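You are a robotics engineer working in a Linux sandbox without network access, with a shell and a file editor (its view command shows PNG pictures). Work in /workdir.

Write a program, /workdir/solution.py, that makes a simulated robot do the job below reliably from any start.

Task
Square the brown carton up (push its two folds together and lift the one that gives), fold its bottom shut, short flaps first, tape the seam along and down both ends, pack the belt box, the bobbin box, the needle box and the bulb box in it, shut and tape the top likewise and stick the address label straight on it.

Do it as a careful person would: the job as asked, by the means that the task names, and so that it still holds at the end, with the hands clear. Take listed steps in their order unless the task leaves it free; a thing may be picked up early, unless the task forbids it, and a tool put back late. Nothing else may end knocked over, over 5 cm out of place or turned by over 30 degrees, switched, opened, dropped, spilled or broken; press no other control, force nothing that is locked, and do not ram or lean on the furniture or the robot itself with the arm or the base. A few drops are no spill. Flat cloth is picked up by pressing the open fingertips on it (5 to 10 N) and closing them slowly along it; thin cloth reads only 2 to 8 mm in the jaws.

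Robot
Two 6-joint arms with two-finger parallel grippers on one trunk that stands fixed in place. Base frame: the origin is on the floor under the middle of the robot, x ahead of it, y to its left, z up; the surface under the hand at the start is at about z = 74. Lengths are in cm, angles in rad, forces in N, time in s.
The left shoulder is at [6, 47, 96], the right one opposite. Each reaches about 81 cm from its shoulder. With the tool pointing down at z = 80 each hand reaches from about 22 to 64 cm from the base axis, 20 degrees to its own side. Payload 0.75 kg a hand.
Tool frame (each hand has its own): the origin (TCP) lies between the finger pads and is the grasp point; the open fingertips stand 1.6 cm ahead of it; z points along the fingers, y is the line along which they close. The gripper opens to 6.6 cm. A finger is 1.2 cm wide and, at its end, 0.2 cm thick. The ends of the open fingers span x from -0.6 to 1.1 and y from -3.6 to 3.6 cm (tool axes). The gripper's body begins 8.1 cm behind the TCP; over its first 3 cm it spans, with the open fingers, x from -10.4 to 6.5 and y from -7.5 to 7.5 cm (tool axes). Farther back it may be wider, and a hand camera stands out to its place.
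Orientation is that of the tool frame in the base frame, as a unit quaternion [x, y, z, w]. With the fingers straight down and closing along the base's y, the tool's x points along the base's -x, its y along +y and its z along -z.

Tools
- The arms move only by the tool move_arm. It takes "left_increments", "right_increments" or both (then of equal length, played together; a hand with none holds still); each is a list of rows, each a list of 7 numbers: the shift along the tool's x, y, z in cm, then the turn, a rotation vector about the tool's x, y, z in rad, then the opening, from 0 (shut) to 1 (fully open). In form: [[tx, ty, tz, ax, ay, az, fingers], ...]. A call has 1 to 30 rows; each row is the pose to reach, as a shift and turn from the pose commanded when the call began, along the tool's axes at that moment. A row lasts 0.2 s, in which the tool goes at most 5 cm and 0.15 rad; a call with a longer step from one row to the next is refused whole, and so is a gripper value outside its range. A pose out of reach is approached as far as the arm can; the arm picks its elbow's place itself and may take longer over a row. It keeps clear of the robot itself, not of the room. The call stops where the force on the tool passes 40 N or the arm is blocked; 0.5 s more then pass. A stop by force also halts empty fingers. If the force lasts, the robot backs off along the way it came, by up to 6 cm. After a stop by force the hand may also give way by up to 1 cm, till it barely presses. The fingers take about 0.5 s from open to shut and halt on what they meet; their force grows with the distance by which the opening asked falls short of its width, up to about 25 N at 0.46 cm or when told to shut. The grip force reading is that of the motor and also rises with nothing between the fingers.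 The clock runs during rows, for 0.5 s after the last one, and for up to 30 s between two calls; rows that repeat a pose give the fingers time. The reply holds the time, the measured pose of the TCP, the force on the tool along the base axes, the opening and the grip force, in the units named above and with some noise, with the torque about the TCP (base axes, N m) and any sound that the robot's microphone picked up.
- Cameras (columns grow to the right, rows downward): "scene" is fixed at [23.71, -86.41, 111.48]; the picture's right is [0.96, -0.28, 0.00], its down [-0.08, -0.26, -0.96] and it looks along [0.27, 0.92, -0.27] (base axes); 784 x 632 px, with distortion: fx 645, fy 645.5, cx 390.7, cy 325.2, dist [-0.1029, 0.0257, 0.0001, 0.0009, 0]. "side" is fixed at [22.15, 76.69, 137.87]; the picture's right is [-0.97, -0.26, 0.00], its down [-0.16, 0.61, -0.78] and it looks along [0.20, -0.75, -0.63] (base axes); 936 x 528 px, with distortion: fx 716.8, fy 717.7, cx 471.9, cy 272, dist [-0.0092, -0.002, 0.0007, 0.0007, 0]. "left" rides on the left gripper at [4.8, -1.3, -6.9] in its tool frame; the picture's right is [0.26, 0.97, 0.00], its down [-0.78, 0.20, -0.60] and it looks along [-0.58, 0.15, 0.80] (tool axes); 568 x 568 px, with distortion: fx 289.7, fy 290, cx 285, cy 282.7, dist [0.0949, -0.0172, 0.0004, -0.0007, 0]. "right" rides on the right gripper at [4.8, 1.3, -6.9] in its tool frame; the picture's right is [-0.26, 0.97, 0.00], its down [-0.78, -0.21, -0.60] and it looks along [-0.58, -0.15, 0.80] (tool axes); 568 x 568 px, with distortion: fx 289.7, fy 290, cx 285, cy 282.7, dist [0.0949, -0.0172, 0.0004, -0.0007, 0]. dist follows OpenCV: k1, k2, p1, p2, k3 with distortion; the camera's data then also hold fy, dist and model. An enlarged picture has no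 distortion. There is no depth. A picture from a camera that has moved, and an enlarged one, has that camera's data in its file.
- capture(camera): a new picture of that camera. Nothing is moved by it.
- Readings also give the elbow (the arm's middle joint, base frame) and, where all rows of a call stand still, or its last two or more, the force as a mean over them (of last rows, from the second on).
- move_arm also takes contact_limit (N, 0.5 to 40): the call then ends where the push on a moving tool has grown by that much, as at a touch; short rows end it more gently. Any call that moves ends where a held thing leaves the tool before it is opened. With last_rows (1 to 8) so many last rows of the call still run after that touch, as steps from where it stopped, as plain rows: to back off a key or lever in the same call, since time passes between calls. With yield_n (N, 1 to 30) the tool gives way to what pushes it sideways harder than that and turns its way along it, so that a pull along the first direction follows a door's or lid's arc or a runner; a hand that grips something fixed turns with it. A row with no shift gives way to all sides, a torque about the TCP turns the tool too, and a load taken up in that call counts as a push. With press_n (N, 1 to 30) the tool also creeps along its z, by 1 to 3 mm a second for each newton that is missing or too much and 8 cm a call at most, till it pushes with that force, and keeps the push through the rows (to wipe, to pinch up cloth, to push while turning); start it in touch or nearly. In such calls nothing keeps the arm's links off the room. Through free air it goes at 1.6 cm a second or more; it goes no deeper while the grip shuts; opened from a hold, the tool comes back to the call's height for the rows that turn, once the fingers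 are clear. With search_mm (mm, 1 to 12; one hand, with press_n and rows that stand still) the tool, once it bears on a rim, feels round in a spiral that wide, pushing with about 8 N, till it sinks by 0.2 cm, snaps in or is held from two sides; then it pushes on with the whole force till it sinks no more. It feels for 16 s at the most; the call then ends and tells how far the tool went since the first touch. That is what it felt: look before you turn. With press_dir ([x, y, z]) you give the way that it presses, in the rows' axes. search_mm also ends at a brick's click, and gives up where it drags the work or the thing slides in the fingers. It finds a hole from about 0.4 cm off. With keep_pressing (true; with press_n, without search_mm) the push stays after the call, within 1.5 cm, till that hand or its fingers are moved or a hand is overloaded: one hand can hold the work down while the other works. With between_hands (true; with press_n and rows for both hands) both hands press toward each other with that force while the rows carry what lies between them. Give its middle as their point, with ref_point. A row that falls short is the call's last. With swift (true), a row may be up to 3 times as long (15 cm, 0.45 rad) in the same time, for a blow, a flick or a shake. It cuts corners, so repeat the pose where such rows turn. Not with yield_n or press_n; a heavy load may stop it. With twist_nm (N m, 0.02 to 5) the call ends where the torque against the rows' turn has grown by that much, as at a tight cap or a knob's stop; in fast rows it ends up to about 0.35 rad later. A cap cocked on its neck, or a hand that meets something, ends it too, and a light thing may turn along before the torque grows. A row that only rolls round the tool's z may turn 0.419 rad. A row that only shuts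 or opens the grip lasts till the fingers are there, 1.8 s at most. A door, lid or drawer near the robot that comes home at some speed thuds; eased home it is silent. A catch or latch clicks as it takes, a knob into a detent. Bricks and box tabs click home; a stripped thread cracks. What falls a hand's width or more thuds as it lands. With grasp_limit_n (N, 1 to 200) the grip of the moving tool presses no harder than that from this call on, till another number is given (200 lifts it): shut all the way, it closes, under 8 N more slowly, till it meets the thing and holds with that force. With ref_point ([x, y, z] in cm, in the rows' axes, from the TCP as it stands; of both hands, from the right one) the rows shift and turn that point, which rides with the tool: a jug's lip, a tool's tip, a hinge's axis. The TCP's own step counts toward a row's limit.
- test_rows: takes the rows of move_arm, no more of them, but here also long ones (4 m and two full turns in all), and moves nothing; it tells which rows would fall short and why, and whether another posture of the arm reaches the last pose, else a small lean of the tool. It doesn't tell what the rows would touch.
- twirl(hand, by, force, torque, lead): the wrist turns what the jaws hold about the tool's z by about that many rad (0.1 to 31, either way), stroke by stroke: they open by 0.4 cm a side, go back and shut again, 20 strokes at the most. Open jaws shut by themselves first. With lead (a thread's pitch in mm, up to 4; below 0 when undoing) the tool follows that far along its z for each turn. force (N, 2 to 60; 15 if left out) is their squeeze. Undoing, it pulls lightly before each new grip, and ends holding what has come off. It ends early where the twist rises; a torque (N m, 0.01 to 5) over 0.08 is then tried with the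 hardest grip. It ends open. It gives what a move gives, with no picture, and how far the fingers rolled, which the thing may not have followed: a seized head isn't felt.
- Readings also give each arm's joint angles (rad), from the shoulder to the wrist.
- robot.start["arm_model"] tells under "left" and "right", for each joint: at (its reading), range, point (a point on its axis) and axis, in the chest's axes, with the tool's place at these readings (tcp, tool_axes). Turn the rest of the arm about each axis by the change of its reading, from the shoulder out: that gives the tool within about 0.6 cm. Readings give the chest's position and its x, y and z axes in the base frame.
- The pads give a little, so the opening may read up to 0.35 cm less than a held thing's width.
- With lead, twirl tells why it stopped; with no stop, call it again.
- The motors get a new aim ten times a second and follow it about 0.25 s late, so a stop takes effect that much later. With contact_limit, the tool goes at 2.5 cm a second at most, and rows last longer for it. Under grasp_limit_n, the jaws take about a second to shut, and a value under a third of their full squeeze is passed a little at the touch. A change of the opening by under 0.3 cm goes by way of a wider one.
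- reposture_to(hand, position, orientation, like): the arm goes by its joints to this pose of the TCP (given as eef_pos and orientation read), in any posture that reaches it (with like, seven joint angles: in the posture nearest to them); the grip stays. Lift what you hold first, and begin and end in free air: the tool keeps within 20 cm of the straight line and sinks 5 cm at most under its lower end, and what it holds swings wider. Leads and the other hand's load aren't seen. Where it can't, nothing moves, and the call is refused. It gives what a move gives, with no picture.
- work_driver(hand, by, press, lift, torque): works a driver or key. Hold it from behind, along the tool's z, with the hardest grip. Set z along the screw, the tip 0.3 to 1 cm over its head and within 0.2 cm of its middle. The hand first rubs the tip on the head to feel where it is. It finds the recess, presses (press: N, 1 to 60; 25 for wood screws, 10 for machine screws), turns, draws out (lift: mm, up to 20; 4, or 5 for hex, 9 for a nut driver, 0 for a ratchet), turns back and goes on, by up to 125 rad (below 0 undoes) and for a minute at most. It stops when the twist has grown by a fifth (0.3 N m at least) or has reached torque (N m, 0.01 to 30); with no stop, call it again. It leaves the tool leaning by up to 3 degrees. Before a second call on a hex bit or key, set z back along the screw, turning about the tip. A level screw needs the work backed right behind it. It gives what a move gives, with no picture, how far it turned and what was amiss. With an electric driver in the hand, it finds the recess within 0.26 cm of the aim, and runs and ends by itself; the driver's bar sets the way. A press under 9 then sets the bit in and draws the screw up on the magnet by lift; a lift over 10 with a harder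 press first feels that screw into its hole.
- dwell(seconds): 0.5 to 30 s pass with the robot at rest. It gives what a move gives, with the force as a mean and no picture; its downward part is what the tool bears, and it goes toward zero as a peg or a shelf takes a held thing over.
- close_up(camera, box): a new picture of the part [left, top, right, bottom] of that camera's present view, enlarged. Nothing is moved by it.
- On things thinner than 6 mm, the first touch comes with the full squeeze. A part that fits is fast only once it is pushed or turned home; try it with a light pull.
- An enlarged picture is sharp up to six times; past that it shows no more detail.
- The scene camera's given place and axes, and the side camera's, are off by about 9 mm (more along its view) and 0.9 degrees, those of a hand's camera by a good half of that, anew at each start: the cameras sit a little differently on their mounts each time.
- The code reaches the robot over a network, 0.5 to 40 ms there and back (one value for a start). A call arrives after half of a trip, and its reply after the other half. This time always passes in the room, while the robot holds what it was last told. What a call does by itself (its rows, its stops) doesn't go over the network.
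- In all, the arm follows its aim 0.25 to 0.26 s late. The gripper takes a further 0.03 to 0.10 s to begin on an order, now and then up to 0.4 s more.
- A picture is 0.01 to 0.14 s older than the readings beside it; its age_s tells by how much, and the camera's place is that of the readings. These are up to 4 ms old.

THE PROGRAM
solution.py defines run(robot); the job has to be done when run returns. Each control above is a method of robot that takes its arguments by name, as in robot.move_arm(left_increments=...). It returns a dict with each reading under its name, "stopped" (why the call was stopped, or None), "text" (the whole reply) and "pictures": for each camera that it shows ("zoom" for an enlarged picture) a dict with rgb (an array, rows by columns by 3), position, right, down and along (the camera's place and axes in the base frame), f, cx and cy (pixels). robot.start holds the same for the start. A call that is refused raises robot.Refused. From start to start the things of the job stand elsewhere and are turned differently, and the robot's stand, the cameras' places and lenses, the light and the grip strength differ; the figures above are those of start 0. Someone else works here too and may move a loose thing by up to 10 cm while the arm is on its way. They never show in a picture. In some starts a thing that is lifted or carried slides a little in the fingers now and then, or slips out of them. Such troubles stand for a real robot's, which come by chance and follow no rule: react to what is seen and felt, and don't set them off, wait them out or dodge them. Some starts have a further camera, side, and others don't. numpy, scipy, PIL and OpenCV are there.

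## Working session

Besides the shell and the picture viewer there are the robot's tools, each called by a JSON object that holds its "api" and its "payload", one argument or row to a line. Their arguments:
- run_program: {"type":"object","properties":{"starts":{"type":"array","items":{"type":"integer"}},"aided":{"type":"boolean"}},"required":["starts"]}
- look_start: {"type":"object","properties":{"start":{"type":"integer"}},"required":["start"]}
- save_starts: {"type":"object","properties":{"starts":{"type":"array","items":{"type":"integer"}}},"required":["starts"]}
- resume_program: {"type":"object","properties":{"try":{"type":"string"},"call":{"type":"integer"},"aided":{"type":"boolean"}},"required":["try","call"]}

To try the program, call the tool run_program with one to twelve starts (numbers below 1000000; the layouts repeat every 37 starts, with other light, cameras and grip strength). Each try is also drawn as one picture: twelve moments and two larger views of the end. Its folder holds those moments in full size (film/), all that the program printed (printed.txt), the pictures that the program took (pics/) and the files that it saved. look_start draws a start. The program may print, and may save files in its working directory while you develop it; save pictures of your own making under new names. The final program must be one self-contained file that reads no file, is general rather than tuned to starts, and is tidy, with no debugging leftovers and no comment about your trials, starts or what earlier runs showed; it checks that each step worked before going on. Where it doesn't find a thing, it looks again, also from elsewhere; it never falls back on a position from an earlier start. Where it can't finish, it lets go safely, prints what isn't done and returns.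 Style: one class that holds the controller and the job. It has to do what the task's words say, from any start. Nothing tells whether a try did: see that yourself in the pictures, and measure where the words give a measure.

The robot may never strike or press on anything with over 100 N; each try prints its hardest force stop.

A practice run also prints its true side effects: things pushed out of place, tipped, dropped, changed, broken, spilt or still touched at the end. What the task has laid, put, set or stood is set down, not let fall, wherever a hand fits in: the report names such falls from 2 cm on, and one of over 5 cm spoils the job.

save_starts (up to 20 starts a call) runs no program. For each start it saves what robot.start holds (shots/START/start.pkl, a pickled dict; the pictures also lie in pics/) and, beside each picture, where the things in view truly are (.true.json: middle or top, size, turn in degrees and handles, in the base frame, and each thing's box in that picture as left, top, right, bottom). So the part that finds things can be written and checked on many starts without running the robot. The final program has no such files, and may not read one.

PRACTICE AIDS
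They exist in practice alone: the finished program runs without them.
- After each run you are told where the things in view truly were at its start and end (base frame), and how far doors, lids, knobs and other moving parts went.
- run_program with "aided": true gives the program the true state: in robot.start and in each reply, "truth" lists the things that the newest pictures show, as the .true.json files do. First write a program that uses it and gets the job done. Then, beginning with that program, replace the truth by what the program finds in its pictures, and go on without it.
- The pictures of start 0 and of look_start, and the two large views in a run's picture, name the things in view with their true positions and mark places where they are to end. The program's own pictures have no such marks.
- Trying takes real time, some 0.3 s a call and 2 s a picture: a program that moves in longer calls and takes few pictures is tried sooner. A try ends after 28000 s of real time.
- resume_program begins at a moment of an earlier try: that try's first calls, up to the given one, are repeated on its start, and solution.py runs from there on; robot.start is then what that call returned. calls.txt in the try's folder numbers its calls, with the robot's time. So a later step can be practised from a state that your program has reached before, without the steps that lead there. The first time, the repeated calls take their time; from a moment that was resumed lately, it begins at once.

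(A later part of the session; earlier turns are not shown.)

{"api": "run_program", "payload": {
  "starts": [4,5,6,7],
  "aided": true
}}

```text
start 4: the program ran to its end; ended at 1224 s after 797 calls; force stops 0; side effects: pk tray was pushed out of place; picture: runs/095_start4/film.png
truly, at the start (base frame, cm): brown carton middle [44.6, -8.4, 74.2], turned -91.0 degrees; belt box middle [54.3, 18.9, 75.9], turned -79.0 degrees; brown carton inside top [40.2, -8.3, 81.8], turned -91.0 degrees; bobbin box middle [46.0, 17.1, 75.8], turned -84.0 degrees; needle box middle [35.3, 20.2, 75.6], turned 7.0 degrees; bulb box middle [36.7, 11.8, 76.1], turned 12.0 degrees; address label middle [69.3, -35.8, 81.5], turned -99.0 degrees; brown carton back bottom flap middle [35.4, -23.2, 75.1], turned to 0.0 degrees (shut 90.0, open 0.0); brown carton front bottom flap middle [35.8, -8.2, 74.2], turned to 0.0 degrees (shut 90.0, open 0.0); brown carton left bottom flap middle [36.2, -4.7, 74.8], turned to 0.0 degrees (shut 90.0, open 0.0); brown carton right bottom flap middle [35.7, -26.7, 74.4], turned to -0.0 degrees (shut 90.0, open 0.0); brown carton back wall middle [44.3, -23.4, 75.1], turned to 178.0 degrees (shut 90.0, open 0.0); brown carton left wall middle [44.7, -4.9, 74.8], turned to 2.0 degrees (shut 90.0, open 0.0); order tray middle [44.4, 17.3, 74.6], turned -81.0 degrees; brown carton back top flap middle [53.2, -23.6, 75.1], turned to 0.0 degrees (shut 90.0, open 0.0); brown carton front top flap middle [53.5, -8.6, 74.2], turned to 0.0 degrees (shut 90.0, open 0.0)
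truly, at the end (base frame, cm): brown carton middle [34.9, -14.7, 79.2], turned 146.0 degrees; belt box middle [41.0, -10.2, 76.1], turned -124.0 degrees; brown carton inside top [39.2, -8.3, 74.8], turned 146.0 degrees; bobbin box middle [35.3, -6.0, 76.1], turned -126.0 degrees; needle box middle [38.2, -7.8, 78.7], turned -124.0 degrees; bulb box middle [38.4, -7.5, 81.6], turned -123.0 degrees; address label middle [69.3, -35.8, 81.5], turned -99.0 degrees; red tape gun middle [52.6, -52.2, 76.9], turned 1.0 degrees; brown carton right wall middle [29.8, -2.0, 79.2], turned to 88.8 degrees (shut 90.0, open 0.0); brown carton right top flap middle [33.0, -4.0, 83.7], turned to 92.7 degrees (shut 90.0, open 0.0); brown carton left wall middle [48.4, -14.4, 79.2], turned to 88.8 degrees (shut 90.0, open 0.0); label feeder middle [71.9, -36.2, 77.7], turned -99.0 degrees; brown carton left top flap middle [45.2, -12.3, 83.6], turned to 94.8 degrees (shut 90.0, open 0.0); brown carton right bottom flap middle [33.0, -4.1, 74.5], turned to 89.7 degrees (shut 90.0, open 0.0); brown carton front top flap middle [37.1, -11.5, 84.3], turned to 90.4 degrees (shut 90.0, open 0.0); brown carton left bottom flap middle [45.2, -12.3, 74.5], turned to 89.7 degrees (shut 90.0, open 0.0)
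truly, parts that move: brown carton back bottom flap turns from 90 (shut) to 0 (open) degrees: 0 at the start, -8.1 to 90.6 on the way, 90 at the end; brown carton front bottom flap turns from 90 (shut) to 0 (open) degrees: 0 at the start, -1.5 to 90.5 on the way, 90 at the end; brown carton left bottom flap turns from 90 (shut) to 0 (open) degrees: 0 at the start, -8.9 to 154.9 on the way, 89.7 at the end; brown carton right bottom flap turns from 90 (shut) to 0 (open) degrees: -0 at the start, -2.5 to 152.4 on the way, 89.7 at the end; brown carton back wall turns from 90 (shut) to 0 (open) degrees: 178 at the start, 45 to 178 on the way, 91.2 at the end; brown carton left wall turns from 90 (shut) to 0 (open) degrees: 2 at the start, 2 to 135 on the way, 88.8 at the end; brown carton back top flap turns from 90 (shut) to 0 (open) degrees: 0 at the start, -67.9 to 90.6 on the way, 90.4 at the end; brown carton front top flap turns from 90 (shut) to 0 (open) degrees: 0 at the start, -70.9 to 90.6 on the way, 90.4 at the end
Could not check the bottom's tape: a stretch of the seam is bare.
   at 337 ['check_tape:714']
Could not tape the bottom: a pose is out of the right hand's reach.
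   at 368 ['tape:660', 'lay:640', 'roll:632', 'push:258', 'loaded:209']
Could not turn the carton over: a move was stopped (stopped in row 5 (left hand): the arm was blocked (hand on something outside); the commanded pose is now the measured    at 478 ['turn_over:774', 'press:763', 'move:404', 'play:361']
   no rips at 0 (12.549999999999999, -0.4, 57, -6.5)
   no rips at 0.9 (12.549999999999999, -0.4, 57, -6.5)
   no rips at -0.9 (12.549999999999999, -0.4, 57, -6.5)
   no rips at 1.7 (12.549999999999999, -0.4, 57, -6.5)
   no rips at -1.7 (12.549999999999999, -0.4, 57, -6.5)
Could not check the top's tape: a stretch of the seam is bare.
   at 796 ['check_tape:714']
real 1277s

start 5: the program ran to its end; ended at 1228 s after 775 calls; force stops 0; side effects: pk carton back top is still touched; pk gun is still touched; picture: runs/095_start5/film.png
truly, at the start (base frame, cm): brown carton middle [40.1, 0.1, 74.2], turned -79.0 degrees; belt box middle [49.3, 24.7, 75.9], turned -89.0 degrees; brown carton inside top [35.8, -0.8, 81.8], turned -79.0 degrees; bobbin box middle [40.8, 24.3, 75.8], turned -94.0 degrees; needle box middle [30.9, 29.1, 75.6], turned -3.0 degrees; bulb box middle [30.8, 20.6, 76.1], turned 2.0 degrees; address label middle [61.9, -27.4, 81.5], turned -90.0 degrees; order tray middle [39.3, 24.8, 74.6], turned -91.0 degrees; brown carton left wall middle [39.4, 3.5, 74.8], turned to 2.0 degrees (shut 90.0, open 0.0); brown carton left top flap middle [47.8, 5.2, 74.8], turned to 0.0 degrees (shut 90.0, open 0.0); brown carton left bottom flap middle [31.1, 1.9, 74.8], turned to 0.0 degrees (shut 90.0, open 0.0); brown carton front bottom flap middle [31.4, -1.7, 74.2], turned to 0.0 degrees (shut 90.0, open 0.0); brown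 carton front top flap middle [48.8, 1.8, 74.2], turned to 0.0 degrees (shut 90.0, open 0.0); brown carton back bottom flap middle [34.4, -16.4, 75.1], turned to 0.0 degrees (shut 90.0, open 0.0); brown carton back wall middle [43.1, -14.6, 75.1], turned to 178.0 degrees (shut 90.0, open 0.0); brown carton right bottom flap middle [35.5, -19.7, 74.4], turned to -0.0 degrees (shut 90.0, open 0.0)
truly, at the end (base frame, cm): brown carton middle [34.7, -9.4, 79.2], turned 146.0 degrees; belt box middle [41.2, -5.5, 76.2], turned 56.0 degrees; brown carton inside top [39.0, -3.0, 74.8], turned 146.0 degrees; bobbin box middle [35.0, -1.4, 76.1], turned -123.0 degrees; needle box middle [38.7, -2.1, 78.7], turned -124.0 degrees; bulb box middle [38.5, -2.2, 81.6], turned -123.0 degrees; address label middle [61.9, -27.4, 81.5], turned -90.0 degrees; brown carton back top flap middle [41.1, 0.2, 84.2], turned to 90.9 degrees (shut 90.0, open 0.0); brown carton back wall middle [43.2, 3.4, 79.2], turned to 90.2 degrees (shut 90.0, open 0.0); brown carton right top flap middle [32.8, 1.1, 83.3], turned to 99.5 degrees (shut 90.0, open 0.0); red tape gun middle [21.5, 7.4, 96.8], turned -38.0 degrees; brown carton front top flap middle [36.8, -6.2, 84.2], turned to 90.9 degrees (shut 90.0, open 0.0); brown carton right wall middle [29.7, 3.2, 79.2], turned to 89.8 degrees (shut 90.0, open 0.0); brown carton back bottom flap middle [41.1, 0.2, 74.2], turned to 90.1 degrees (shut 90.0, open 0.0); brown carton left top flap middle [45.1, -7.2, 83.3], turned to 99.1 degrees (shut 90.0, open 0.0); brown carton front bottom flap middle [36.8, -6.2, 74.2], turned to 90.1 degrees (shut 90.0, open 0.0)
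truly, parts that move: brown carton left wall turns from 90 (shut) to 0 (open) degrees: 2 at the start, 2 to 135 on the way, 89.9 at the end; brown carton left top flap turns from 90 (shut) to 0 (open) degrees: 0 at the start, -0.3 to 156.7 on the way, 99.1 at the end; brown carton left bottom flap turns from 90 (shut) to 0 (open) degrees: 0 at the start, -3.5 to 155.5 on the way, 89.8 at the end; brown carton front bottom flap turns from 90 (shut) to 0 (open) degrees: 0 at the start, -1.5 to 90.9 on the way, 90.1 at the end; brown carton front top flap turns from 90 (shut) to 0 (open) degrees: 0 at the start, -65.3 to 90.9 on the way, 90.9 at the end; brown carton back bottom flap turns from 90 (shut) to 0 (open) degrees: 0 at the start, -8.1 to 90.9 on the way, 90.1 at the end; brown carton back wall turns from 90 (shut) to 0 (open) degrees: 178 at the start, 45 to 178 on the way, 90.2 at the end; brown carton right bottom flap turns from 90 (shut) to 0 (open) degrees: -0 at the start, -3.6 to 155.6 on the way, 89.9 at the end
Could not push its folds together: the fingers slip over the carton's folds.
   at 136 ['squeeze:345', 'clamp:280']
Could not check the bottom's tape: a stretch of the seam is bare.
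   at 402 ['check_tape:714']
Could not tape the bottom: a pose is out of the right hand's reach.
   at 454 ['tape:671', 'roll:632', 'push:258', 'loaded:209']
Could not tape the top: a pose is out of the right hand's reach.
   at 774 ['tape:671', 'roll:632', 'push:258', 'loaded:209']
real 1260s

start 6: the program ran to its end; ended at 776 s after 466 calls; force stops 0; side effects: pk carton back bottom is still touched; pk gun is still touched; picture: runs/095_start6/film.png
truly, at the start (base frame, cm): brown carton middle [43.2, 4.2, 74.2], turned -81.0 degrees; belt box middle [52.8, 33.0, 75.9], turned -95.0 degrees; brown carton inside top [38.8, 3.6, 81.8], turned -81.0 degrees; bobbin box middle [44.3, 33.5, 75.8], turned -100.0 degrees; needle box middle [34.9, 39.3, 75.6], turned -9.0 degrees; bulb box middle [33.9, 30.9, 76.1], turned -4.0 degrees; address label middle [66.7, -21.8, 81.5], turned -110.0 degrees; order tray middle [42.8, 34.2, 74.6], turned -97.0 degrees; brown carton back bottom flap middle [36.7, -11.9, 75.1], turned to 0.0 degrees (shut 90.0, open 0.0); brown carton front bottom flap middle [34.5, 2.9, 74.2], turned to 0.0 degrees (shut 90.0, open 0.0); brown carton left bottom flap middle [34.3, 6.4, 74.8], turned to 0.0 degrees (shut 90.0, open 0.0); brown carton right bottom flap middle [37.6, -15.3, 74.4], turned to -0.0 degrees (shut 90.0, open 0.0); brown carton left wall middle [42.7, 7.7, 74.8], turned to 2.0 degrees (shut 90.0, open 0.0); brown carton back wall middle [45.5, -10.6, 75.1], turned to 178.0 degrees (shut 90.0, open 0.0); brown carton left top flap middle [51.1, 9.0, 74.8], turned to 0.0 degrees (shut 90.0, open 0.0); brown carton right wall middle [46.0, -14.1, 74.4], turned to 2.0 degrees (shut 90.0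, open 0.0)
truly, at the end (base frame, cm): brown carton middle [33.3, -14.1, 86.6], turned -41.0 degrees; belt box middle [52.8, 33.0, 75.9], turned -95.0 degrees; brown carton inside top [38.4, -8.3, 91.1], turned -41.0 degrees; bobbin box middle [44.3, 33.5, 75.8], turned -100.0 degrees; needle box middle [34.9, 39.3, 75.6], turned -9.0 degrees; bulb box middle [33.9, 30.9, 76.1], turned -4.0 degrees; address label middle [66.7, -21.8, 81.5], turned -110.0 degrees; brown carton back bottom flap middle [41.0, -5.5, 91.7], turned to 90.7 degrees (shut 90.0, open 0.0); brown carton back wall middle [43.6, -2.6, 86.6], turned to 90.6 degrees (shut 90.0, open 0.0); brown carton left bottom flap middle [32.9, -3.5, 90.9], turned to 95.8 degrees (shut 90.0, open 0.0); red tape gun middle [22.5, 4.8, 104.7], turned -44.0 degrees; brown carton front bottom flap middle [35.8, -11.2, 91.7], turned to 90.6 degrees (shut 90.0, open 0.0); brown carton left wall middle [30.0, -0.9, 86.6], turned to 89.4 degrees (shut 90.0, open 0.0); brown carton right bottom flap middle [44.0, -13.2, 90.8], turned to 97.5 degrees (shut 90.0, open 0.0); brown carton back top flap middle [43.5, -2.6, 77.8], turned to 0.7 degrees (shut 90.0, open 0.0); brown carton right wall middle [46.9, -15.7, 86.6], turned to 89.4 degrees (shut 90.0, open 0.0)
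truly, parts that move: brown carton back bottom flap turns from 90 (shut) to 0 (open) degrees: 0 at the start, -8.2 to 90.8 on the way, 90.7 at the end; brown carton front bottom flap turns from 90 (shut) to 0 (open) degrees: 0 at the start, -1.4 to 90.7 on the way, 90.6 at the end; brown carton left bottom flap turns from 90 (shut) to 0 (open) degrees: 0 at the start, -1.8 to 150.3 on the way, 95.8 at the end; brown carton right bottom flap turns from 90 (shut) to 0 (open) degrees: -0 at the start, -1.9 to 155.4 on the way, 97.5 at the end; brown carton left wall turns from 90 (shut) to 0 (open) degrees: 2 at the start, 2 to 135 on the way, 89.4 at the end; brown carton back wall turns from 90 (shut) to 0 (open) degrees: 178 at the start, 45 to 178 on the way, 90.6 at the end; brown carton left top flap turns from 90 (shut) to 0 (open) degrees: 0 at the start, -0.4 to 0 on the way, -0.3 at the end; brown carton right wall turns from 90 (shut) to 0 (open) degrees: 2 at the start, 2 to 135 on the way, 89.4 at the end
Could not tape the bottom: a pose is out of the right hand's reach.
   at 285 ['tape:671', 'roll:632', 'push:258', 'loaded:209']
Could not tape the bottom: a pose is out of the right hand's reach.
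   at 345 ['tape:669', 'lay:644', 'roll:632', 'push:258', 'loaded:209']
Could not tape the bottom: a pose is out of the right hand's reach.
   at 407 ['tape:671', 'roll:632', 'push:258', 'loaded:209']
Could not tape the bottom: a pose is out of the right hand's reach.
   at 465 ['tape:671', 'roll:632', 'push:258', 'loaded:209']
real 741s

start 7: the program ran to its end; ended at 719 s after 461 calls; force stops 1, the hardest at 40 N; side effects: none; picture: runs/095_start7/film.png
truly, at the start (base frame, cm): brown carton middle [43.9, -7.6, 74.2], turned -75.0 degrees; belt box middle [53.8, 17.5, 75.9], turned -87.0 degrees; brown carton inside top [39.6, -8.7, 81.8], turned -75.0 degrees; bobbin box middle [45.3, 16.8, 75.8], turned -92.0 degrees; needle box middle [35.2, 21.3, 75.6], turned -1.0 degrees; bulb box middle [35.4, 12.8, 76.1], turned 4.0 degrees; address label middle [67.2, -35.8, 81.5], turned -83.0 degrees; brown carton front bottom flap middle [35.3, -9.8, 74.2], turned to 0.0 degrees (shut 90.0, open 0.0); brown carton left bottom flap middle [34.8, -6.3, 74.8], turned to 0.0 degrees (shut 90.0, open 0.0); brown carton back bottom flap middle [39.1, -24.3, 75.1], turned to 0.0 degrees (shut 90.0, open 0.0); brown carton left wall middle [43.0, -4.2, 74.8], turned to 2.0 degrees (shut 90.0, open 0.0); brown carton right bottom flap middle [40.3, -27.6, 74.4], turned to -0.0 degrees (shut 90.0, open 0.0); brown carton back wall middle [47.7, -22.1, 75.1], turned to 178.0 degrees (shut 90.0, open 0.0); brown carton left top flap middle [51.3, -2.0, 74.8], turned to 0.0 degrees (shut 90.0, open 0.0); brown carton front top flap middle [52.5, -5.3, 74.2], turned to 0.0 degrees (shut 90.0, open 0.0); brown carton back top flap middle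 [56.3, -19.9, 75.1], turned to 0.0 degrees (shut 90.0, open 0.0)
truly, at the end (base frame, cm): brown carton middle [40.0, -8.8, 86.6], turned -35.0 degrees; belt box middle [53.9, 21.2, 75.9], turned -81.0 degrees; brown carton inside top [44.4, -2.5, 91.1], turned -35.0 degrees; bobbin box middle [45.5, 19.7, 75.8], turned -86.0 degrees; needle box middle [35.1, 23.2, 75.6], turned 5.0 degrees; bulb box middle [36.1, 14.8, 76.1], turned 10.0 degrees; address label middle [67.2, -35.8, 81.5], turned -83.0 degrees; brown carton right bottom flap middle [50.8, -6.9, 92.2], turned to 75.8 degrees (shut 90.0, open 0.0); brown carton left bottom flap middle [38.6, 1.6, 91.0], turned to 95.1 degrees (shut 90.0, open 0.0); brown carton front bottom flap middle [40.4, -8.1, 95.5], turned to 11.4 degrees (shut 90.0, open 0.0); brown carton left wall middle [35.5, 3.9, 86.6], turned to 88.1 degrees (shut 90.0, open 0.0); brown carton right wall middle [53.7, -9.1, 86.6], turned to 88.1 degrees (shut 90.0, open 0.0); brown carton back bottom flap middle [49.2, 3.4, 95.5], turned to 1.5 degrees (shut 90.0, open 0.0); brown carton back wall middle [49.3, 3.5, 86.6], turned to 91.9 degrees (shut 90.0, open 0.0); brown carton left top flap middle [35.5, 3.9, 78.1], turned to -1.0 degrees (shut 90.0, open 0.0); brown carton right top flap middle [53.7, -9.2, 78.1], turned to -0.2 degrees (shut 90.0, open 0.0)
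truly, parts that move: brown carton front bottom flap turns from 90 (shut) to 0 (open) degrees: 0 at the start, -1 to 24.2 on the way, 11.4 at the end; brown carton left bottom flap turns from 90 (shut) to 0 (open) degrees: 0 at the start, -4.4 to 156.6 on the way, 95.1 at the end; brown carton back bottom flap turns from 90 (shut) to 0 (open) degrees: 0 at the start, -10.9 to 9 on the way, 1.5 at the end; brown carton left wall turns from 90 (shut) to 0 (open) degrees: 2 at the start, 2 to 135 on the way, 88.1 at the end; brown carton right bottom flap turns from 90 (shut) to 0 (open) degrees: -0 at the start, -2.2 to 126.2 on the way, 75.8 at the end; brown carton back wall turns from 90 (shut) to 0 (open) degrees: 178 at the start, 45 to 178 on the way, 91.9 at the end; brown carton left top flap turns from 90 (shut) to 0 (open) degrees: 0 at the start, -1.4 to 0 on the way, -1 at the end; brown carton front top flap turns from 90 (shut) to 0 (open) degrees: 0 at the start, -2.5 to 2.8 on the way, -1.2 at the end
Could not square it: the carton does not stay square.
   at 253 ['square_up:480']
Could not fold the long bottom flaps: a move was stopped (stopped in row 12 (left hand): the arm was blocked; the commanded pose is now the measured one).
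   at 409 ['fold_long_flaps:564', 'fold:546', 'move:404', 'play:361']
Could not fold the long bottom flaps: a move was stopped (stopped in row 12 (right hand): the force on the tool passed its limit at 40 N (the readings are from after the    at 445 ['fold_long_flaps:564', 'fold:546', 'move:404', 'play:361']
Could not fold the short bottom flaps: the hands have no room to work.
   at 460 ['fold_short_flaps:553', 'line_up:216']
real 662s
```

```bash
cd /workdir; sed -n '/== 4 /,/== 7 /p' runs/095_start7/log.txt | cut -c1-230 | head -90
```

```text
== 4 stand it up #162
   bend at [38. -6.] 60.0 1.2
   standing [ 32.5 -13.1  91.9  41.   -0.1   0.   -0.8  -1.4]
   standing [ 32.8 -13.5  91.7  41.1   1.5  -3.6  -0.1   2.9]
pinched #179 l: tip [27.2 -2.  96.3] err [0.2 0.1 0.3] F [ 1. -3.  5.] g 0.23 r: tip [ 38.5 -24.8  95.8] err [-0.2 -0.  -0.2] F [-0.  0.  4.] g 0.23
   T pinched [27.9, -8.4, 86.6]y-87.0t90 rw:41
   gaps [0.23, 0.23]
bent #181 l: tip [33.9 -3.1 96.5] err [-2.2 -0.6  0. ] F [-19.  18.  -4.] g 0.27 r: tip [42.1 -9.7 96.2] err [ 2.8 -2.4  0.2] F [  2. -14.  -2.] g 0.27
   T bent [30.7, -8.5, 86.9]y-121.0t90 bbf:2 fbf:3 rw:135
   tips apart 10.54 11.57
   standing [37.9 -7.2 60.6 82.5 -1.2 -1.8  2.5  3.4]
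square #189 l: tip [ 34.9   3.1 101.2] err [0.1 0.2 0.2] F [ 0. -1. -5.] g 3.63 r: tip [ 41.7 -15.7 100.8] err [-0.1 -0.  -0.2] F [ 0. -0. -6.] g 3.64
   T square [31.9, -2.8, 86.6]y-120.0t90 rw:88
   bend at [38. -6.] 60.0 1.2
   standing [37.9 -7.3 60.6 83.1 -0.9 -2.4  4.5  3.5]
pinched #200 l: tip [34.8  2.7 95.9] err [-0.1 -0.1 -0.1] F [ 4. -4.  7.] g 0.23 r: tip [ 40.8 -17.4  96. ] err [-0.2 -0.  -0. ] F [-0. -1.  2.] g 0.23
   T pinched [31.9, -2.8, 86.6]y-120.0t90 rw:88
   gaps [0.23, 0.23]
bent #202 l: tip [34.7 -2.  95.9] err [-1.1  0.1 -0.6] F [-12.  16.  -0.] g 0.27 r: tip [ 42.  -10.   96.1] err [ 3.1 -3.   0.1] F [ -1. -17.  -2.] g 0.27
   T bent [31.6, -7.5, 86.7]y-120.0t90 bbf:3 fbf:4 rw:135
   tips apart 10.84 11.57
   standing [38.1 -6.1 60.4 83.6 -2.1 -3.6  2.3  4. ]
square #210 l: tip [ 34.5   3.4 100.6] err [ 0.   0.2 -0.4] F [ 0. -0. -5.] g 3.63 r: tip [ 41.6 -15.4 100.9] err [ 0.1  0.  -0.1] F [ 1.  1. -5.] g 3.64
   T square [32.0, -1.7, 86.6]y-120.0t90 rw:92
   bend at [38. -6.] 60.0 1.2
   standing [38.2 -6.2 58.7 84.8 -0.9  1.7  2.6  4.4]
pinched #221 l: tip [35.6  3.7 96. ] err [ 0.2 -0.2 -0. ] F [ 3. -2.  6.] g 0.23 r: tip [ 40.9 -16.3  96.1] err [-0.1 -0.1  0.1] F [ 0. -0.  5.] g 0.23
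   T pinched [32.1, -2.4, 86.6]y-122.0t90 rbf:-2 rw:94
   gaps [0.23, 0.23]
bent #223 l: tip [35.6 -1.4 96. ] err [-0.2  0.7 -0.5] F [-18.  27.  -3.] g 0.29 r: tip [ 42.1 -10.5  96.1] err [ 3.2 -3.3  0.1] F [ -3. -20.  -2.] g 0.29
   T bent [32.1, -7.5, 86.7]y-120.0t90 bbf:4 fbf:5 rw:135
   tips apart 11.16 11.57
   standing [37.4 -7.4 59.5 83.6 -2.6 -2.3  2.3  3.1]
square #231 l: tip [ 34.8   3.3 100.8] err [ 0.1 -0.  -0.2] F [-2.  0. -5.] g 3.64 r: tip [ 41.5 -15.8 101. ] err [-0.  -0.3  0. ] F [ 1.  2. -5.] g 3.64
   T square [31.5, -3.0, 86.6]y-121.0t90 rw:91
   bend at [38. -6.] 60.0 1.2
   standing [37.5 -7.5 58.4 84.  -1.7 -1.4  2.1  2.3]
pinched #242 l: tip [34.7  2.5 96. ] err [-0.  -0.1  0. ] F [-2.  1.  4.] g 0.23 r: tip [ 40.2 -17.4  96. ] err [-0.1  0.2 -0. ] F [1. 1. 5.] g 0.25
   T pinched [31.5, -3.1, 86.6]y-122.0t90 rbf:-2 rw:93
   gaps [0.23, 0.25]
bent #244 l: tip [35.4 -1.7 96. ] err [-0.4  0.4 -0.5] F [-19.  25.  -4.] g 0.29 r: tip [ 42.3 -10.3  96. ] err [ 3.3 -3.1 -0. ] F [ -2. -19.   0.] g 0.29
   T bent [32.2, -7.3, 86.6]y-120.0t90 bbf:4 fbf:4 rw:135
   tips apart 10.98 11.57
   standing [37.6 -6.9 60.1 83.3 -2.9 -2.   2.3  3.4]
square #252 l: tip [ 34.8   3.3 101. ] err [0.1 0.  0. ] F [-1.  1. -4.] g 3.63 r: tip [ 41.6 -15.4 101. ] err [ 0.1  0.1 -0. ] F [ 1. -0. -6.] g 3.64
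   T square [31.7, -2.6, 86.6]y-121.0t90 ftf:2 rw:98
Could not square it: the carton does not stay square.
   at 253 ['square_up:480']
   T trouble [31.7, -2.6, 86.6]y-121.0t90 ftf:2 rw:98
   bend at [38. -6.] 60.0 1.2
   standing [37.6 -6.9 60.1 83.5 -2.6 -2.2  2.5  4. ]
pinched #270 l: tip [34.3  3.3 96. ] err [-0.3  0.2 -0. ] F [ 2. -2.  5.] g 0.23 r: tip [ 40.7 -17.1  95.9] err [ 0.1 -0.1 -0.1] F [-1. -0.  4.] g 0.23
   T pinched [31.4, -2.7, 86.6]y-119.0t90 rw:89
   gaps [0.23, 0.23]
bent #272 l: tip [35.1 -1.5 96.3] err [-0.6  0.6 -0.2] F [-17.  25.  -4.] g 0.3 r: tip [42.2 -9.9 95.8] err [ 3.3 -2.9 -0.1] F [ -1. -18.  -1.] g 0.26
   T bent [31.7, -7.2, 87.0]y-119.0t92 bbf:4 fbf:3 rw:135
   tips apart 11.02 11.57
   standing [37.4 -6.9 61.2 82.1 -2.6 -2.   2.4  3.3]
square #280 l: tip [ 34.5   3.6 100.8] err [-0.   0.3 -0.2] F [-0. -0. -6.] g 3.63 r: tip [ 41.7 -15.3 100.9] err [ 0.2 -0.  -0.1] F [ 0.  1. -5.] g 3.64
   T square [31.5, -2.6, 86.6]y-119.0t90 rw:97
   bend at [38. -6.] 60.0 1.2
   standing [37.5 -7.  61.2 82.1 -2.7 -2.1  2.5  3.3]
pinched #289 l: tip [34.2  3.2 96.2] err [-0.1  0.1  0.2] F [-3.  3.  3.] g 0.23 r: tip [ 40.7 -17.1  96. ] err [ 0.1 -0.1  0. ] F [-0.  1.  5.] g 0.23
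   T pinched [31.3, -2.9, 86.6]y-118.0t90 rbf:-2 rw:90
   gaps [0.23, 0.23]
bent #291 l: tip [35.3 -1.5 96.2] err [-0.5  0.6 -0.3] F [-19.  26.  -2.] g 0.3 r: tip [ 42.2 -10.1  96. ] err [ 3.3 -3.1  0. ] F [ -1. -18.  -0.] g 0.27
   T bent [32.0, -7.5, 86.6]y-119.0t90 bbf:4 fbf:4 rw:135
   tips apart 11.05 11.57
   standing [37.7 -7.2 60.9 82.4 -2.6 -3.   1.9  3.6]
square #299 l: tip [ 34.9   3.5 100.8] err [ 0.4  0.2 -0.2] F [ 0. -0. -5.] g 3.63 r: tip [ 41.7 -15.6 100.8] err [ 0.1 -0.2 -0.2] F [ 1.  0. -4.] g 3.64
   T square [31.8, -2.8, 86.6]y-120.0t90 ftf:2 rw:98
   bend at [38. -6.] 60.0 1.2
   standing [38.4 -5.3 61.6 96.9 -5.5 -0.4  0.9  1.4]
   standing [37.8 -7.2 61.  82.1 -2.  -2.8  1.2  3.8]
   standing [37.7 -7.2 61.  82.3 -3.  -2.6  2.   3.5]
pinched #325 l: tip [34.5  2.8 96.1] err [-0.1 -0.1  0.1] F [-3.  4.  2.] g 0.25 r: tip [ 41.6 -16.3  98.6] err [0.6 1.  2.5] F [-1.  0. 17.] g 0.29
   T pinched [32.0, -3.0, 86.7]y-117.0t90 bbf:3 ftf:2 rbf:6 rw:96
   gaps [0.25, 0.29]
bent #327 l: tip [36.1 -1.1 96.1] err [ 0.3  1.  -0.4] F [-17.  23.  -4.] g 0.26 r: tip [42.7 -9.8 98.6] err [ 3.7 -2.8  2.6] F [ -3. -21.  15.] g 0.33
   T bent [33.3, -6.7, 86.6]y-118.0t90 bbf:7 fbf:2 lbf:-3 rw:135
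   tips apart 11.18 11.57
   ! 331 ["right hand out of reach, approached as far as the arm can: row 1 (row 1: the arm can't take that pose from this posture; short by 0.0 cm and 0.07 ra
   standing [ 38.9  -4.3  62.5 100.2  -3.2  -3.5  -2.    0.5]
square #341 l: tip [ 34.8   3.3 101.3] err [0.3 0.  0.3] F [-2.  1. -3.] g 3.63 r: tip [ 28.9 -13.8 103.7] err [-0.2 -0.6 -0.5] F [-5. -6. -4.] g 6.6
   T square [31.9, -2.1, 86.6]y-117.0t90 rw:99
== 5 square it #343
   work at [38.5 -9. ] 145.0 1.3
   standing [38.9 -4.6 63.2 97.4 -1.  -6.   8.  -2.8]
   gaps [0.23, 0.23]
carried #357 l: tip [32.8  1.7 95.5] err [-0.1 -0.  -0.1] F [ 4. -5.  7.] g 0.23 r: tip [ 44.7 -17.3  95.6] err [0.3 0.1 0. ] F [-1.  1.  5.] g 0.23
```

```bash
cd /workdir; grep -n -E "gun \[|work at|Could|heard|gun up|gun grip|gaps \[2" runs/095_start6/log.txt runs/095_start5/log.txt runs/095_start4/log.txt | cut -c6-230 | grep -v "heard: rip" | head -70
```

```text
095_start6/log.txt:51:   work at [38.5 -9. ] 145.0 1.3
095_start6/log.txt:77:gun grip #248 l: tip [41.3 -4.  97.8] err [ 0.   0.1 -0. ] F [ 3. -2. -4.] g 0.0 r: tip [ 35.6 -37.7  74.5] err [-0.1  0.1 -0.1] F [-3.  0.  5.] g 2.17
095_start6/log.txt:78:   T gun grip [33.4, -14.3, 86.6]y-39.0t90 bbf:53 fbf:53 lbf:91 rbf:95 rw:90
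095_start6/log.txt:79:   gaps [2.17]
095_start6/log.txt:80:gun up #250 l: tip [41.3 -4.1 97.9] err [0.1 0.  0.1] F [ 3. -3. -3.] g 0.0 r: tip [ 35.3 -38.6  95.1] err [-0.3 -0.7 -0.5] F [  1.   1. -10.] g 2.17
095_start6/log.txt:81:   T gun up [33.4, -14.3, 86.6]y-39.0t90 bbf:53 fbf:53 lbf:91 rbf:95 rw:90
095_start6/log.txt:88:   gun [ 0.5 -0.  -0.4 -0.3 -0.9 -0.6] [[118, 134], [16, 19]]
095_start6/log.txt:94:   gun [ 0.8  0.   0.3  0.4 -2.9 -1.6] [[134, 158], [6, 12]]
095_start6/log.txt:106:Could not tape the bottom: a pose is out of the right hand's reach.
095_start6/log.txt:113:gun grip #309 l: tip [ 32.9  36.1 103.3] err [-0.1  0.1  0.3] F [ 2. -1.  2.] g 6.6 r: tip [ 35.5 -37.1  74.6] err [-0.2  0.1 -0. ] F [-2. -2.  2.] g 2.17
095_start6/log.txt:114:   T gun grip [33.4, -13.7, 86.6]y-40.0t90 fbf:90 rbf:95 rw:90
095_start6/log.txt:115:   gaps [2.17]
095_start6/log.txt:116:gun up #311 l: tip [ 32.9  36.2 103.3] err [-0.2  0.2  0.2] F [ 3. -2.  0.] g 6.6 r: tip [ 35.3 -37.7  95.2] err [-0.3 -0.4 -0.4] F [  1.   1. -10.] g 2.17
095_start6/log.txt:117:   T gun up [33.4, -13.7, 86.6]y-40.0t90 fbf:90 rbf:95 rw:90
095_start6/log.txt:124:   gun [ 1.  -0.   0.8  0.4 -7.8 -1.3] [[230, 273], [20, 22]]
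095_start6/log.txt:130:   gun [-0.2  0.  -0.6  0.9 -6.9  2.3] [[94, 134], [0, 0]]
095_start6/log.txt:139:Could not tape the bottom: a pose is out of the right hand's reach.
095_start6/log.txt:142:   ! 350 ['heard: snap']
095_start6/log.txt:147:gun grip #368 l: tip [ 32.9  36.1 103.2] err [-0.2  0.2  0.2] F [ 4. -1.  0.] g 6.6 r: tip [ 36.9 -37.7  74.5] err [-0.2 -0.1 -0.1] F [-2. -1.  4.] g 2.17
095_start6/log.txt:148:   T gun grip [33.4, -14.0, 86.6]y-41.0t90 fbf:91 ftf:2 rw:90
095_start6/log.txt:149:   gaps [2.17]
095_start6/log.txt:150:gun up #370 l: tip [ 32.9  36.2 103.2] err [-0.2  0.2  0.2] F [ 3. -1.  2.] g 6.6 r: tip [ 36.9 -38.2  95.2] err [-0.2 -0.6 -0.4] F [  0.   1. -10.] g 2.17
095_start6/log.txt:151:   T gun up [33.4, -14.0, 86.6]y-41.0t90 fbf:91 ftf:2 rbf:98 rw:90
095_start6/log.txt:158:   gun [ 0.7 -0.  -0.3 -0.2 -2.6 -0.7] [[119, 135], [18, 21]]
095_start6/log.txt:164:   gun [ 0.6 -0.   0.2  0.3 -2.5 -1.4] [[117, 141], [0, 0]]
095_start6/log.txt:176:Could not tape the bottom: a pose is out of the right hand's reach.
095_start6/log.txt:179:   ! 411 ['heard: snap']
095_start6/log.txt:184:gun grip #429 l: tip [ 33.   36.1 103.1] err [-0.   0.1  0.1] F [ 2. -2.  2.] g 6.6 r: tip [ 35.  -37.4  74.5] err [-0.2 -0.  -0.1] F [-0.  0.  5.] g 2.17
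095_start6/log.txt:185:   T gun grip [33.2, -14.0, 86.6]y-41.0t90 fbf:91 rbf:97 rw:89
095_start6/log.txt:186:   gaps [2.17]
095_start6/log.txt:187:gun up #431 l: tip [ 33.   36.1 103.1] err [-0.   0.1  0.1] F [ 4. -2.  1.] g 6.6 r: tip [ 35.  -38.2  95.2] err [-0.2 -0.8 -0.4] F [  1.   1. -10.] g 2.17
095_start6/log.txt:188:   T gun up [33.2, -14.0, 86.6]y-41.0t90 fbf:91 rbf:97 rw:89
095_start6/log.txt:195:   gun [ 0.7 -0.  -0.2 -0.5 -3.5 -0.6] [[121, 137], [17, 20]]
095_start6/log.txt:201:   gun [ 0.6 -0.   0.2  0.5 -3.2 -1.5] [[127, 152], [4, 5]]
095_start6/log.txt:213:Could not tape the bottom: a pose is out of the right hand's reach.
095_start5/log.txt:26:Could not push its folds together: the fingers slip over the carton's folds.
095_start5/log.txt:75:   work at [38.5 -9. ] 145.0 1.3
095_start5/log.txt:101:gun grip #333 l: tip [42.3 -4.1 98.2] err [ 0.4 -0.   0.4] F [ 2. -4. -4.] g 0.0 r: tip [ 32.1 -41.4  74.4] err [-0.1 -0.1 -0.2] F [ 2. -0.  2.] g 2.16
095_start5/log.txt:102:   T gun grip [34.2, -14.5, 86.6]y-38.0t90 bbf:53 fbf:54 lbf:95 rbf:95 rw:90
095_start5/log.txt:103:   gaps [2.16]
095_start5/log.txt:104:gun up #335 l: tip [42.3 -4.1 98.3] err [ 0.4 -0.   0.5] F [ 2. -4. -1.] g 0.0 r: tip [ 31.9 -42.1  95.2] err [-0.3 -0.8 -0.4] F [  0.   1. -10.] g 2.16
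095_start5/log.txt:105:   T gun up [34.2, -14.5, 86.6]y-38.0t90 bbf:53 fbf:54 lbf:95 rbf:95 rw:90
095_start5/log.txt:112:   gun [ 0.4 -0.  -0.7 -0.3  2.5 -2. ] [[221, 253], [11, 15]]
095_start5/log.txt:118:   gun [ 0.7 -0.  -0.5  0.9  0.5 -1.2] [[266, 328], [4, 7]]
095_start5/log.txt:135:   ! 376 ['heard: snap']
095_start5/log.txt:145:Could not check the bottom's tape: a stretch of the seam is bare.
095_start5/log.txt:148:gun grip #418 l: tip [ 32.8  36.4 103.1] err [-0.3  0.4  0.1] F [ 4. -2.  2.] g 6.59 r: tip [ 32.2 -40.8  74.6] err [-0. -0. -0.] F [-1. -0.  4.] g 2.16
095_start5/log.txt:149:   T gun grip [34.3, -14.0, 86.6]y-38.0t90 fbf:91 rbf:98 rw:90
095_start5/log.txt:150:   gaps [2.16]
095_start5/log.txt:151:gun up #420 l: tip [ 32.8  36.4 103.1] err [-0.3  0.4  0.1] F [ 2. -2.  1.] g 6.59 r: tip [ 32.  -41.5  95. ] err [-0.2 -0.7 -0.6] F [ -0.   1. -10.] g 2.16
095_start5/log.txt:152:   T gun up [34.3, -14.0, 86.6]y-38.0t90 fbf:91 rbf:98 rw:90
095_start5/log.txt:159:   gun [ 0.4 -0.  -0.5  0.3 -1.2 -0.8] [[112, 128], [14, 17]]
095_start5/log.txt:165:   gun [ 0.4  0.  -0.1 -0.1 -2.7 -1.7] [[117, 146], [5, 7]]
095_start5/log.txt:177:Could not tape the bottom: a pose is out of the right hand's reach.
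095_start5/log.txt:180:   ! 459 ['heard: snap']
095_start5/log.txt:185:gun grip #475 l: tip [ 32.9  36.2 103.2] err [-0.1  0.3  0.2] F [ 2. -2.  1.] g 6.59 r: tip [ 32.  -40.5  74.5] err [-0.1  0.1 -0.1] F [1. 1. 5.] g 2.2
095_start5/log.txt:186:   T gun grip [33.6, -14.2, 86.6]y-37.0t90 fbf:91 rbf:97 rw:90
095_start5/log.txt:187:   gaps [2.2]
095_start5/log.txt:188:gun up #477 l: tip [ 32.9  36.3 103.2] err [-0.1  0.3  0.2] F [ 4. -1.  1.] g 6.59 r: tip [ 31.7 -41.1  95.2] err [-0.4 -0.5 -0.4] F [ -0.   1. -10.] g 2.16
095_start5/log.txt:189:   T gun up [33.6, -14.2, 86.6]y-37.0t90 fbf:91 rbf:97 rw:90
095_start5/log.txt:196:   gun [ 0.4 -0.  -0.7 -0.4  1.8 -2. ] [[152, 172], [11, 15]]
095_start5/log.txt:202:   gun [ 0.7 -0.  -0.4  1.  -0.  -1.6] [[277, 336], [3, 9]]
095_start5/log.txt:219:   ! 519 ['heard: snap']
095_start5/log.txt:271:   work at [38.5 -3. ] 145.0 1.3
095_start5/log.txt:292:gun grip #739 l: tip [42.   2.1 90.6] err [-0.1  0.2  0.1] F [ 3. -2. -4.] g 0.0 r: tip [ 32.2 -40.7  74.6] err [-0.1 -0.  -0. ] F [-4. -0.  4.] g 2.16
095_start5/log.txt:293:   T gun grip [34.7, -9.5, 79.2]y146.0t90 bbf:90 btf:54 ftf:54 lbf:90 ltf:95 rw:90
095_start5/log.txt:294:   gaps [2.16]
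095_start5/log.txt:295:gun up #741 l: tip [42.   2.1 90.7] err [-0.1  0.1  0.2] F [ 3. -2. -4.] g 0.0 r: tip [ 32.  -41.5  95.2] err [-0.2 -0.9 -0.4] F [  0.   1. -10.] g 2.16
095_start5/log.txt:296:   T gun up [34.7, -9.5, 79.2]y146.0t90 bbf:90 btf:54 ftf:54 lbf:90 ltf:95 rw:90
095_start5/log.txt:303:   gun [ 0.6 -0.  -0.2  0.3 -5.5 -1.2] [[199, 230], [15, 17]]
```

```bash
cd /workdir; for s in 4 5 6 7; do stat -c '%w | %y %n' runs/095_start$s/log.txt | cut -c12-19,50-58,74-; done; for s in 1 2; do stat -c '%w | %y %n' runs/091_start$s/s[56]?.pkl runs/091_start$s/sheet.jpg| cut -c12-19,50-58,74-; done; nproc; ls runs/095_start7/pics/*.png | xargs -n1 basename | awk -F_ '$1>190 && $1<230' | tr '\n' ' '; sed -n '/== 10 /,/== 14 /p' runs/095_start4/log.txt | grep -v "^   T" | cut -c1-200
```

```text
08:25:1408:46:30. runs/095_start4/log.txt
08:25:1508:46:15. runs/095_start5/log.txt
08:25:1608:37:37. runs/095_start6/log.txt
08:25:1308:36:15. runs/095_start7/log.txt
07:12:3207:12:32. runs/091_start1/s56.pkl
07:12:3707:12:37. runs/091_start2/s60.pkl
07:21:4107:21:41. runs/091_start2/sheet.jpg
2
191_left.png 192_right.png 193_scene.png 195_right.png 199_scene.png 200_left.png 201_right.png 204_zoom.png 206_zoom.png 212_scene.png 213_left.png 214_right.png 215_zoom.png 221_scene.png 222_left.png 223_right.png 226_zoom.png 228_zoom.png == 10 hold the bottom shut #273
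   gun [ 0.6  0.  -0.7  0.5 -3.4 -0.8] [[121, 140], [17, 18]]
approach #280 l: tip [35.7 -5.7 92.4] err [ 1.1 -1.4  5.3] F [ 0. -1. 27.] g 6.53 r: tip [ 60.3 -21.2 103.5] err [-0.  -0.  -0.2] F [-3. -0. -9.] g 2.16
   ! 282 ['heard: rip']
stroke #282 l: tip [35.7 -5.7 92.4] err [ 1.1 -1.3  5.3] F [ 1. -2. 28.] g 6.53 r: tip [ 57.7 -19.1 109.3] err [ 0.6 -1.3 -0. ] F [-21.  -7. -14.] g 2.3
   gun [ 0.6  0.  -0.3 -0.4 -3.3 -1.4] [[110, 135], [2, 9]]
approach #289 l: tip [35.7 -5.7 92.4] err [ 1.1 -1.4  5.3] F [ 1. -1. 28.] g 6.53 r: tip [ 51.4 -15.  114.2] err [-0.1 -0.1  0.4] F [-14.  -8. -14.] g 2.16
   ! 291 ['heard: rip, rip, rip']
stroke #291 l: tip [35.7 -5.7 92.4] err [ 1.1 -1.3  5.3] F [ 1. -1. 27.] g 6.53 r: tip [ 43.2  -9.1 113.1] err [-0.1 -0.   2.4] F [ 7.  6. 10.] g 2.16
approach #295 l: tip [40.4 -2.  92.7] err [ 0.4 -1.1  4.3] F [ 6. -6. 24.] g 0.0 r: tip [ 43.1  -9.1 113.1] err [-0.2 -0.   2.4] F [6. 4. 8.] g 2.16
   ! 297 ['heard: rip, rip, rip']
   ! 298 ['heard: rip']
stroke #298 l: tip [40.4 -2.  92.7] err [ 0.4 -1.2  4.3] F [ 5. -4. 24.] g 0.0 r: tip [ 20.    7.5 107.9] err [-0.6  0.2  0.4] F [  0. -19. -10.] g 2.18
approach #304 l: tip [40.4 -2.  92.7] err [ 0.4 -1.1  4.3] F [ 4. -4. 24.] g 0.0 r: tip [ 17.6   9.9 104.7] err [ 0.  -0.1 -0.1] F [ -1.   3. -10.] g 2.18
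   ! 306 ['heard: snap, rip']
stroke #306 l: tip [40.4 -2.  92.7] err [ 0.4 -1.1  4.3] F [ 4. -3. 23.] g 0.0 r: tip [ 19.5   8.7 100.5] err [-1.9  0.5  0.9] F [-5.  5.  1.] g 2.28
   ! 309 ['heard: snap']
cut #309 l: tip [40.4 -2.  92.7] err [ 0.4 -1.1  4.3] F [ 2. -2. 23.] g 0.0 r: tip [ 23.3   5.2 113.1] err [-0.2 -0.4  0.5] F [ 0.  6. -5.] g 2.26
== 11 tape the bottom #311
over its place #316 l: tip [39.9 -0.9 95.5] err [ 0.  -0.1  0.2] F [ 2. -3. -2.] g 0.0 r: tip [ 53.4 -54.3  94.4] err [ 0.1 -0.   0.2] F [-10.   2.  -8.] g 2.16
laid #318 l: tip [39.9 -0.9 95.6] err [ 0.  -0.1  0.3] F [ 3. -3. -2.] g 0.0 r: tip [ 46.3 -54.4  75.6] err [1.1 0.2 1. ] F [1. 1. 2.] g 2.16
== 12 put the tape gun back #323
   standing [ 39.2  -8.3 144.   89.2  90.   85.2  90.   85.5]
Could not check the bottom's tape: a stretch of the seam is bare.
   at 337 ['check_tape:714']
gun grip #352 l: tip [ 33.   36.1 103.1] err [-0.   0.2  0.1] F [ 2. -3.  1.] g 6.6 r: tip [ 46.9 -54.7  74.6] err [-0.2  0.1  0. ] F [2. 1. 6.] g 2.16
   gaps [2.16]
gun up #354 l: tip [ 33.   36.2 103.1] err [-0.   0.2  0.1] F [ 2. -2.  1.] g 6.6 r: tip [ 46.4 -55.5  94.8] err [-0.6 -0.7 -0.8] F [  0.  -0. -10.] g 2.16
== 9 take the tape gun #356
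   standing [ 39.1  -8.2 146.1  90.6  90.   85.3  90.   85.3]
held #363 l: tip [35.3 -5.5 92.4] err [ 0.7 -1.4  5.3] F [ 2. -5. 29.] g 6.58 r: tip [ 46.6 -55.6  95.1] err [-0.4 -0.8 -0.5] F [ 3. -0. -8.] g 2.16
   held at 0.54
== 10 hold the bottom shut #365
   gun [ 0.4  0.  -0.7  0.3 -3.5 -1. ] [[139, 155], [16, 17]]
Could not tape the bottom: a pose is out of the right hand's reach.
   at 368 ['tape:660', 'lay:640', 'roll:632', 'push:258', 'loaded:209']
over its place #375 l: tip [32.7 -2.9 99. ] err [ 0.1 -0.1  0.5] F [ 1. -4. -4.] g 6.6 r: tip [ 53.6 -54.2  93.9] err [ 0.   0.1 -0. ] F [ 1. -0. -9.] g 2.16
laid #377 l: tip [32.7 -3.  99.1] err [ 0.1 -0.1  0.6] F [ 2. -4. -2.] g 6.6 r: tip [ 46.6 -54.1  75.6] err [1.  0.5 1. ] F [2. 0. 3.] g 2.16
gun grip #390 l: tip [ 32.8  36.  103.1] err [-0.2  0.   0.1] F [ 2. -2.  0.] g 6.6 r: tip [ 46.7 -54.6  74.4] err [-0.   0.1 -0.2] F [-2.  0.  3.] g 2.16
   gaps [2.16]
gun up #392 l: tip [ 32.7  36.  103.1] err [-0.3  0.   0.1] F [ 2. -3. -1.] g 6.6 r: tip [ 46.2 -55.   94.9] err [-0.5 -0.3 -0.7] F [  3.  -0. -10.] g 2.16
== 9 take the tape gun #394
   standing [ 38.4  -7.3 145.3  90.   90.   84.4  90.   85.1]
held #401 l: tip [34.4 -4.6 92.4] err [ 0.5 -1.6  5.1] F [-2.  1. 30.] g 6.6 r: tip [ 46.3 -55.1  95.2] err [-0.4 -0.4 -0.4] F [ 6. -1. -6.] g 2.16
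   held at 0.52
== 10 hold the bottom shut #403
   gun [ 0.2  0.  -0.9  0.9 -0.3 -0.7] [[119, 137], [15, 17]]
approach #410 l: tip [34.4 -4.6 92.4] err [ 0.5 -1.6  5.1] F [-2.  1. 29.] g 6.6 r: tip [ 59.8 -19.  103.7] err [-0.1  0.1  0.1] F [  2.  -1. -11.] g 2.16
   ! 412 ['heard: rip, rip']
stroke #412 l: tip [34.4 -4.6 92.4] err [ 0.5 -1.6  5.1] F [-3.  3. 30.] g 6.6 r: tip [ 56.8 -17.  110.4] err [ 0.3 -1.1  1.2] F [-19.  -8. -12.] g 2.28
   gun [ 0.3  0.  -0.5 -0.5  0.5 -1.7] [[97, 129], [0, 0]]
approach #419 l: tip [34.4 -4.6 92.4] err [ 0.5 -1.6  5.1] F [-3.  2. 30.] g 6.6 r: tip [ 50.9 -13.  113.4] err [-0.1  0.1 -0.2] F [-15.  -8. -12.] g 2.16
   ! 421 ['heard: rip, rip, rip']
stroke #421 l: tip [34.4 -4.6 92.4] err [ 0.5 -1.6  5.1] F [-3.  2. 30.] g 6.6 r: tip [ 42.8  -7.6 112.9] err [ 0.1 -0.   2.5] F [ 7.  6. 12.] g 2.16
approach #425 l: tip [39.7 -0.5 92.7] err [ 0.6 -1.1  4.1] F [ 5. -3. 25.] g 0.0 r: tip [ 42.7  -7.6 112.9] err [ 0.  -0.   2.5] F [4. 3. 9.] g 2.16
   ! 427 ['heard: rip, rip, rip']
   ! 428 ['heard: rip, rip']
stroke #428 l: tip [39.6 -0.6 92.7] err [ 0.6 -1.2  4.1] F [ 2. -1. 24.] g 0.0 r: tip [ 19.1   8.4 106.9] err [-0.7  0.3 -0.3] F [  2. -18. -10.] g 2.18
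approach #434 l: tip [39.6 -0.6 92.7] err [ 0.6 -1.2  4.1] F [ 3. -2. 24.] g 0.0 r: tip [ 16.6  10.6 104.7] err [ 0.  -0.1 -0.1] F [ -1.   1. -10.] g 2.16
   ! 436 ['heard: rip']
stroke #436 l: tip [39.6 -0.6 92.7] err [ 0.5 -1.2  4.1] F [ 2. -1. 24.] g 0.0 r: tip [ 19.    9.5 100.4] err [-1.5  0.5  0.9] F [-4.  4. -1.] g 2.28
   ! 439 ['heard: snap']
cut #439 l: tip [39.6 -0.6 92.7] err [ 0.5 -1.1  4.1] F [ 2. -1. 25.] g 0.0 r: tip [ 22.7   6.1 112.6] err [ 0.1 -0.4  0.3] F [ -1.   0. -10.] g 2.21
== 11 tape the bottom #441
over its place #446 l: tip [39.1  0.5 95.6] err [ 0.1 -0.2  0.1] F [ 4. -4. -3.] g 0.0 r: tip [ 52.5 -54.2  93.2] err [0.1 0.1 0. ] F [-5.  0. -8.] g 2.16
laid #448 l: tip [39.1  0.5 95.7] err [ 0.1 -0.2  0.2] F [ 4. -3. -1.] g 0.0 r: tip [ 46.2 -54.2  75.1] err [0.8 0.3 0.5] F [1. 0. 3.] g 2.16
== 12 put the tape gun back #453
   standing [ 38.5  -7.7 144.3  89.2  90.   85.5  90.   85.3]
== 13 check the bottom's tape #464
   pack at [34. -6.] 175.0 1.0
   standing [ 38.3  -7.3 143.2  88.8  90.   85.9  90.   85.1]
   turn 91 1
clasped #476 l: tip [44.2 -0.1 83.5] err [5.3 3.9 0.1] F [ 0. 17.  1.] g 6.58 r: tip [ 33.5 -14.1  82.9] err [-0.7 -0.9 -1.2] F [-14. -16.  -5.] g 6.5
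   ! 478 ['stopped in row 5 (left hand): the arm was blocked (hand on something outside); the commanded pose is now the measured one']
Could not turn the carton over: a move was stopped (stopped in row 5 (left hand): the arm was blocked (hand on something outside); the commanded pose is now the measured one).
   at 478 ['turn_over:774', 'press:763', 'move:404', 'play:361']
   pack at [34. -6.] 175.0 1.0
   standing [ 39.2  -6.9 148.4  90.4  90.   88.3  90.   84.9]
   turn 91 1
clasped #493 l: tip [43.4 -0.  83.4] err [ 3.9  3.  -0.1] F [ 6. 10. -3.] g 6.6 r: tip [ 34.7 -13.7  83. ] err [-0.8 -0.7 -1. ] F [ -6. -12.  -7.] g 0.0
turned #496 l: tip [34.9  1.9 91.9] err [ 1.9  2.  -0.2] F [ 9.  4. -3.] g 6.6 r: tip [ 35.1 -13.8  91.2] err [ 1.2 -1.8 -0.7] F [ -1. -12.  -6.] g 0.0
   turn [-0.4  0.1 -0.6  1.5  0.6 -0.2] [[64 64]]
down #500 l: tip [34.2  1.8 83.6] err [0.8 1.  0.3] F [2. 2. 4.] g 6.6 r: tip [ 33.1 -13.9  82.8] err [ 0.3 -0.7 -0.4] F [ 1. -4.  4.] g 0.0
   standing [ 33.6  -5.9 174.4  91.6   2.5  -1.2  -1.3   1.3]
== 14 turn the carton over #509stat: cannot statx 'runs/091_start1/sheet.jpg': No such file or directory
```

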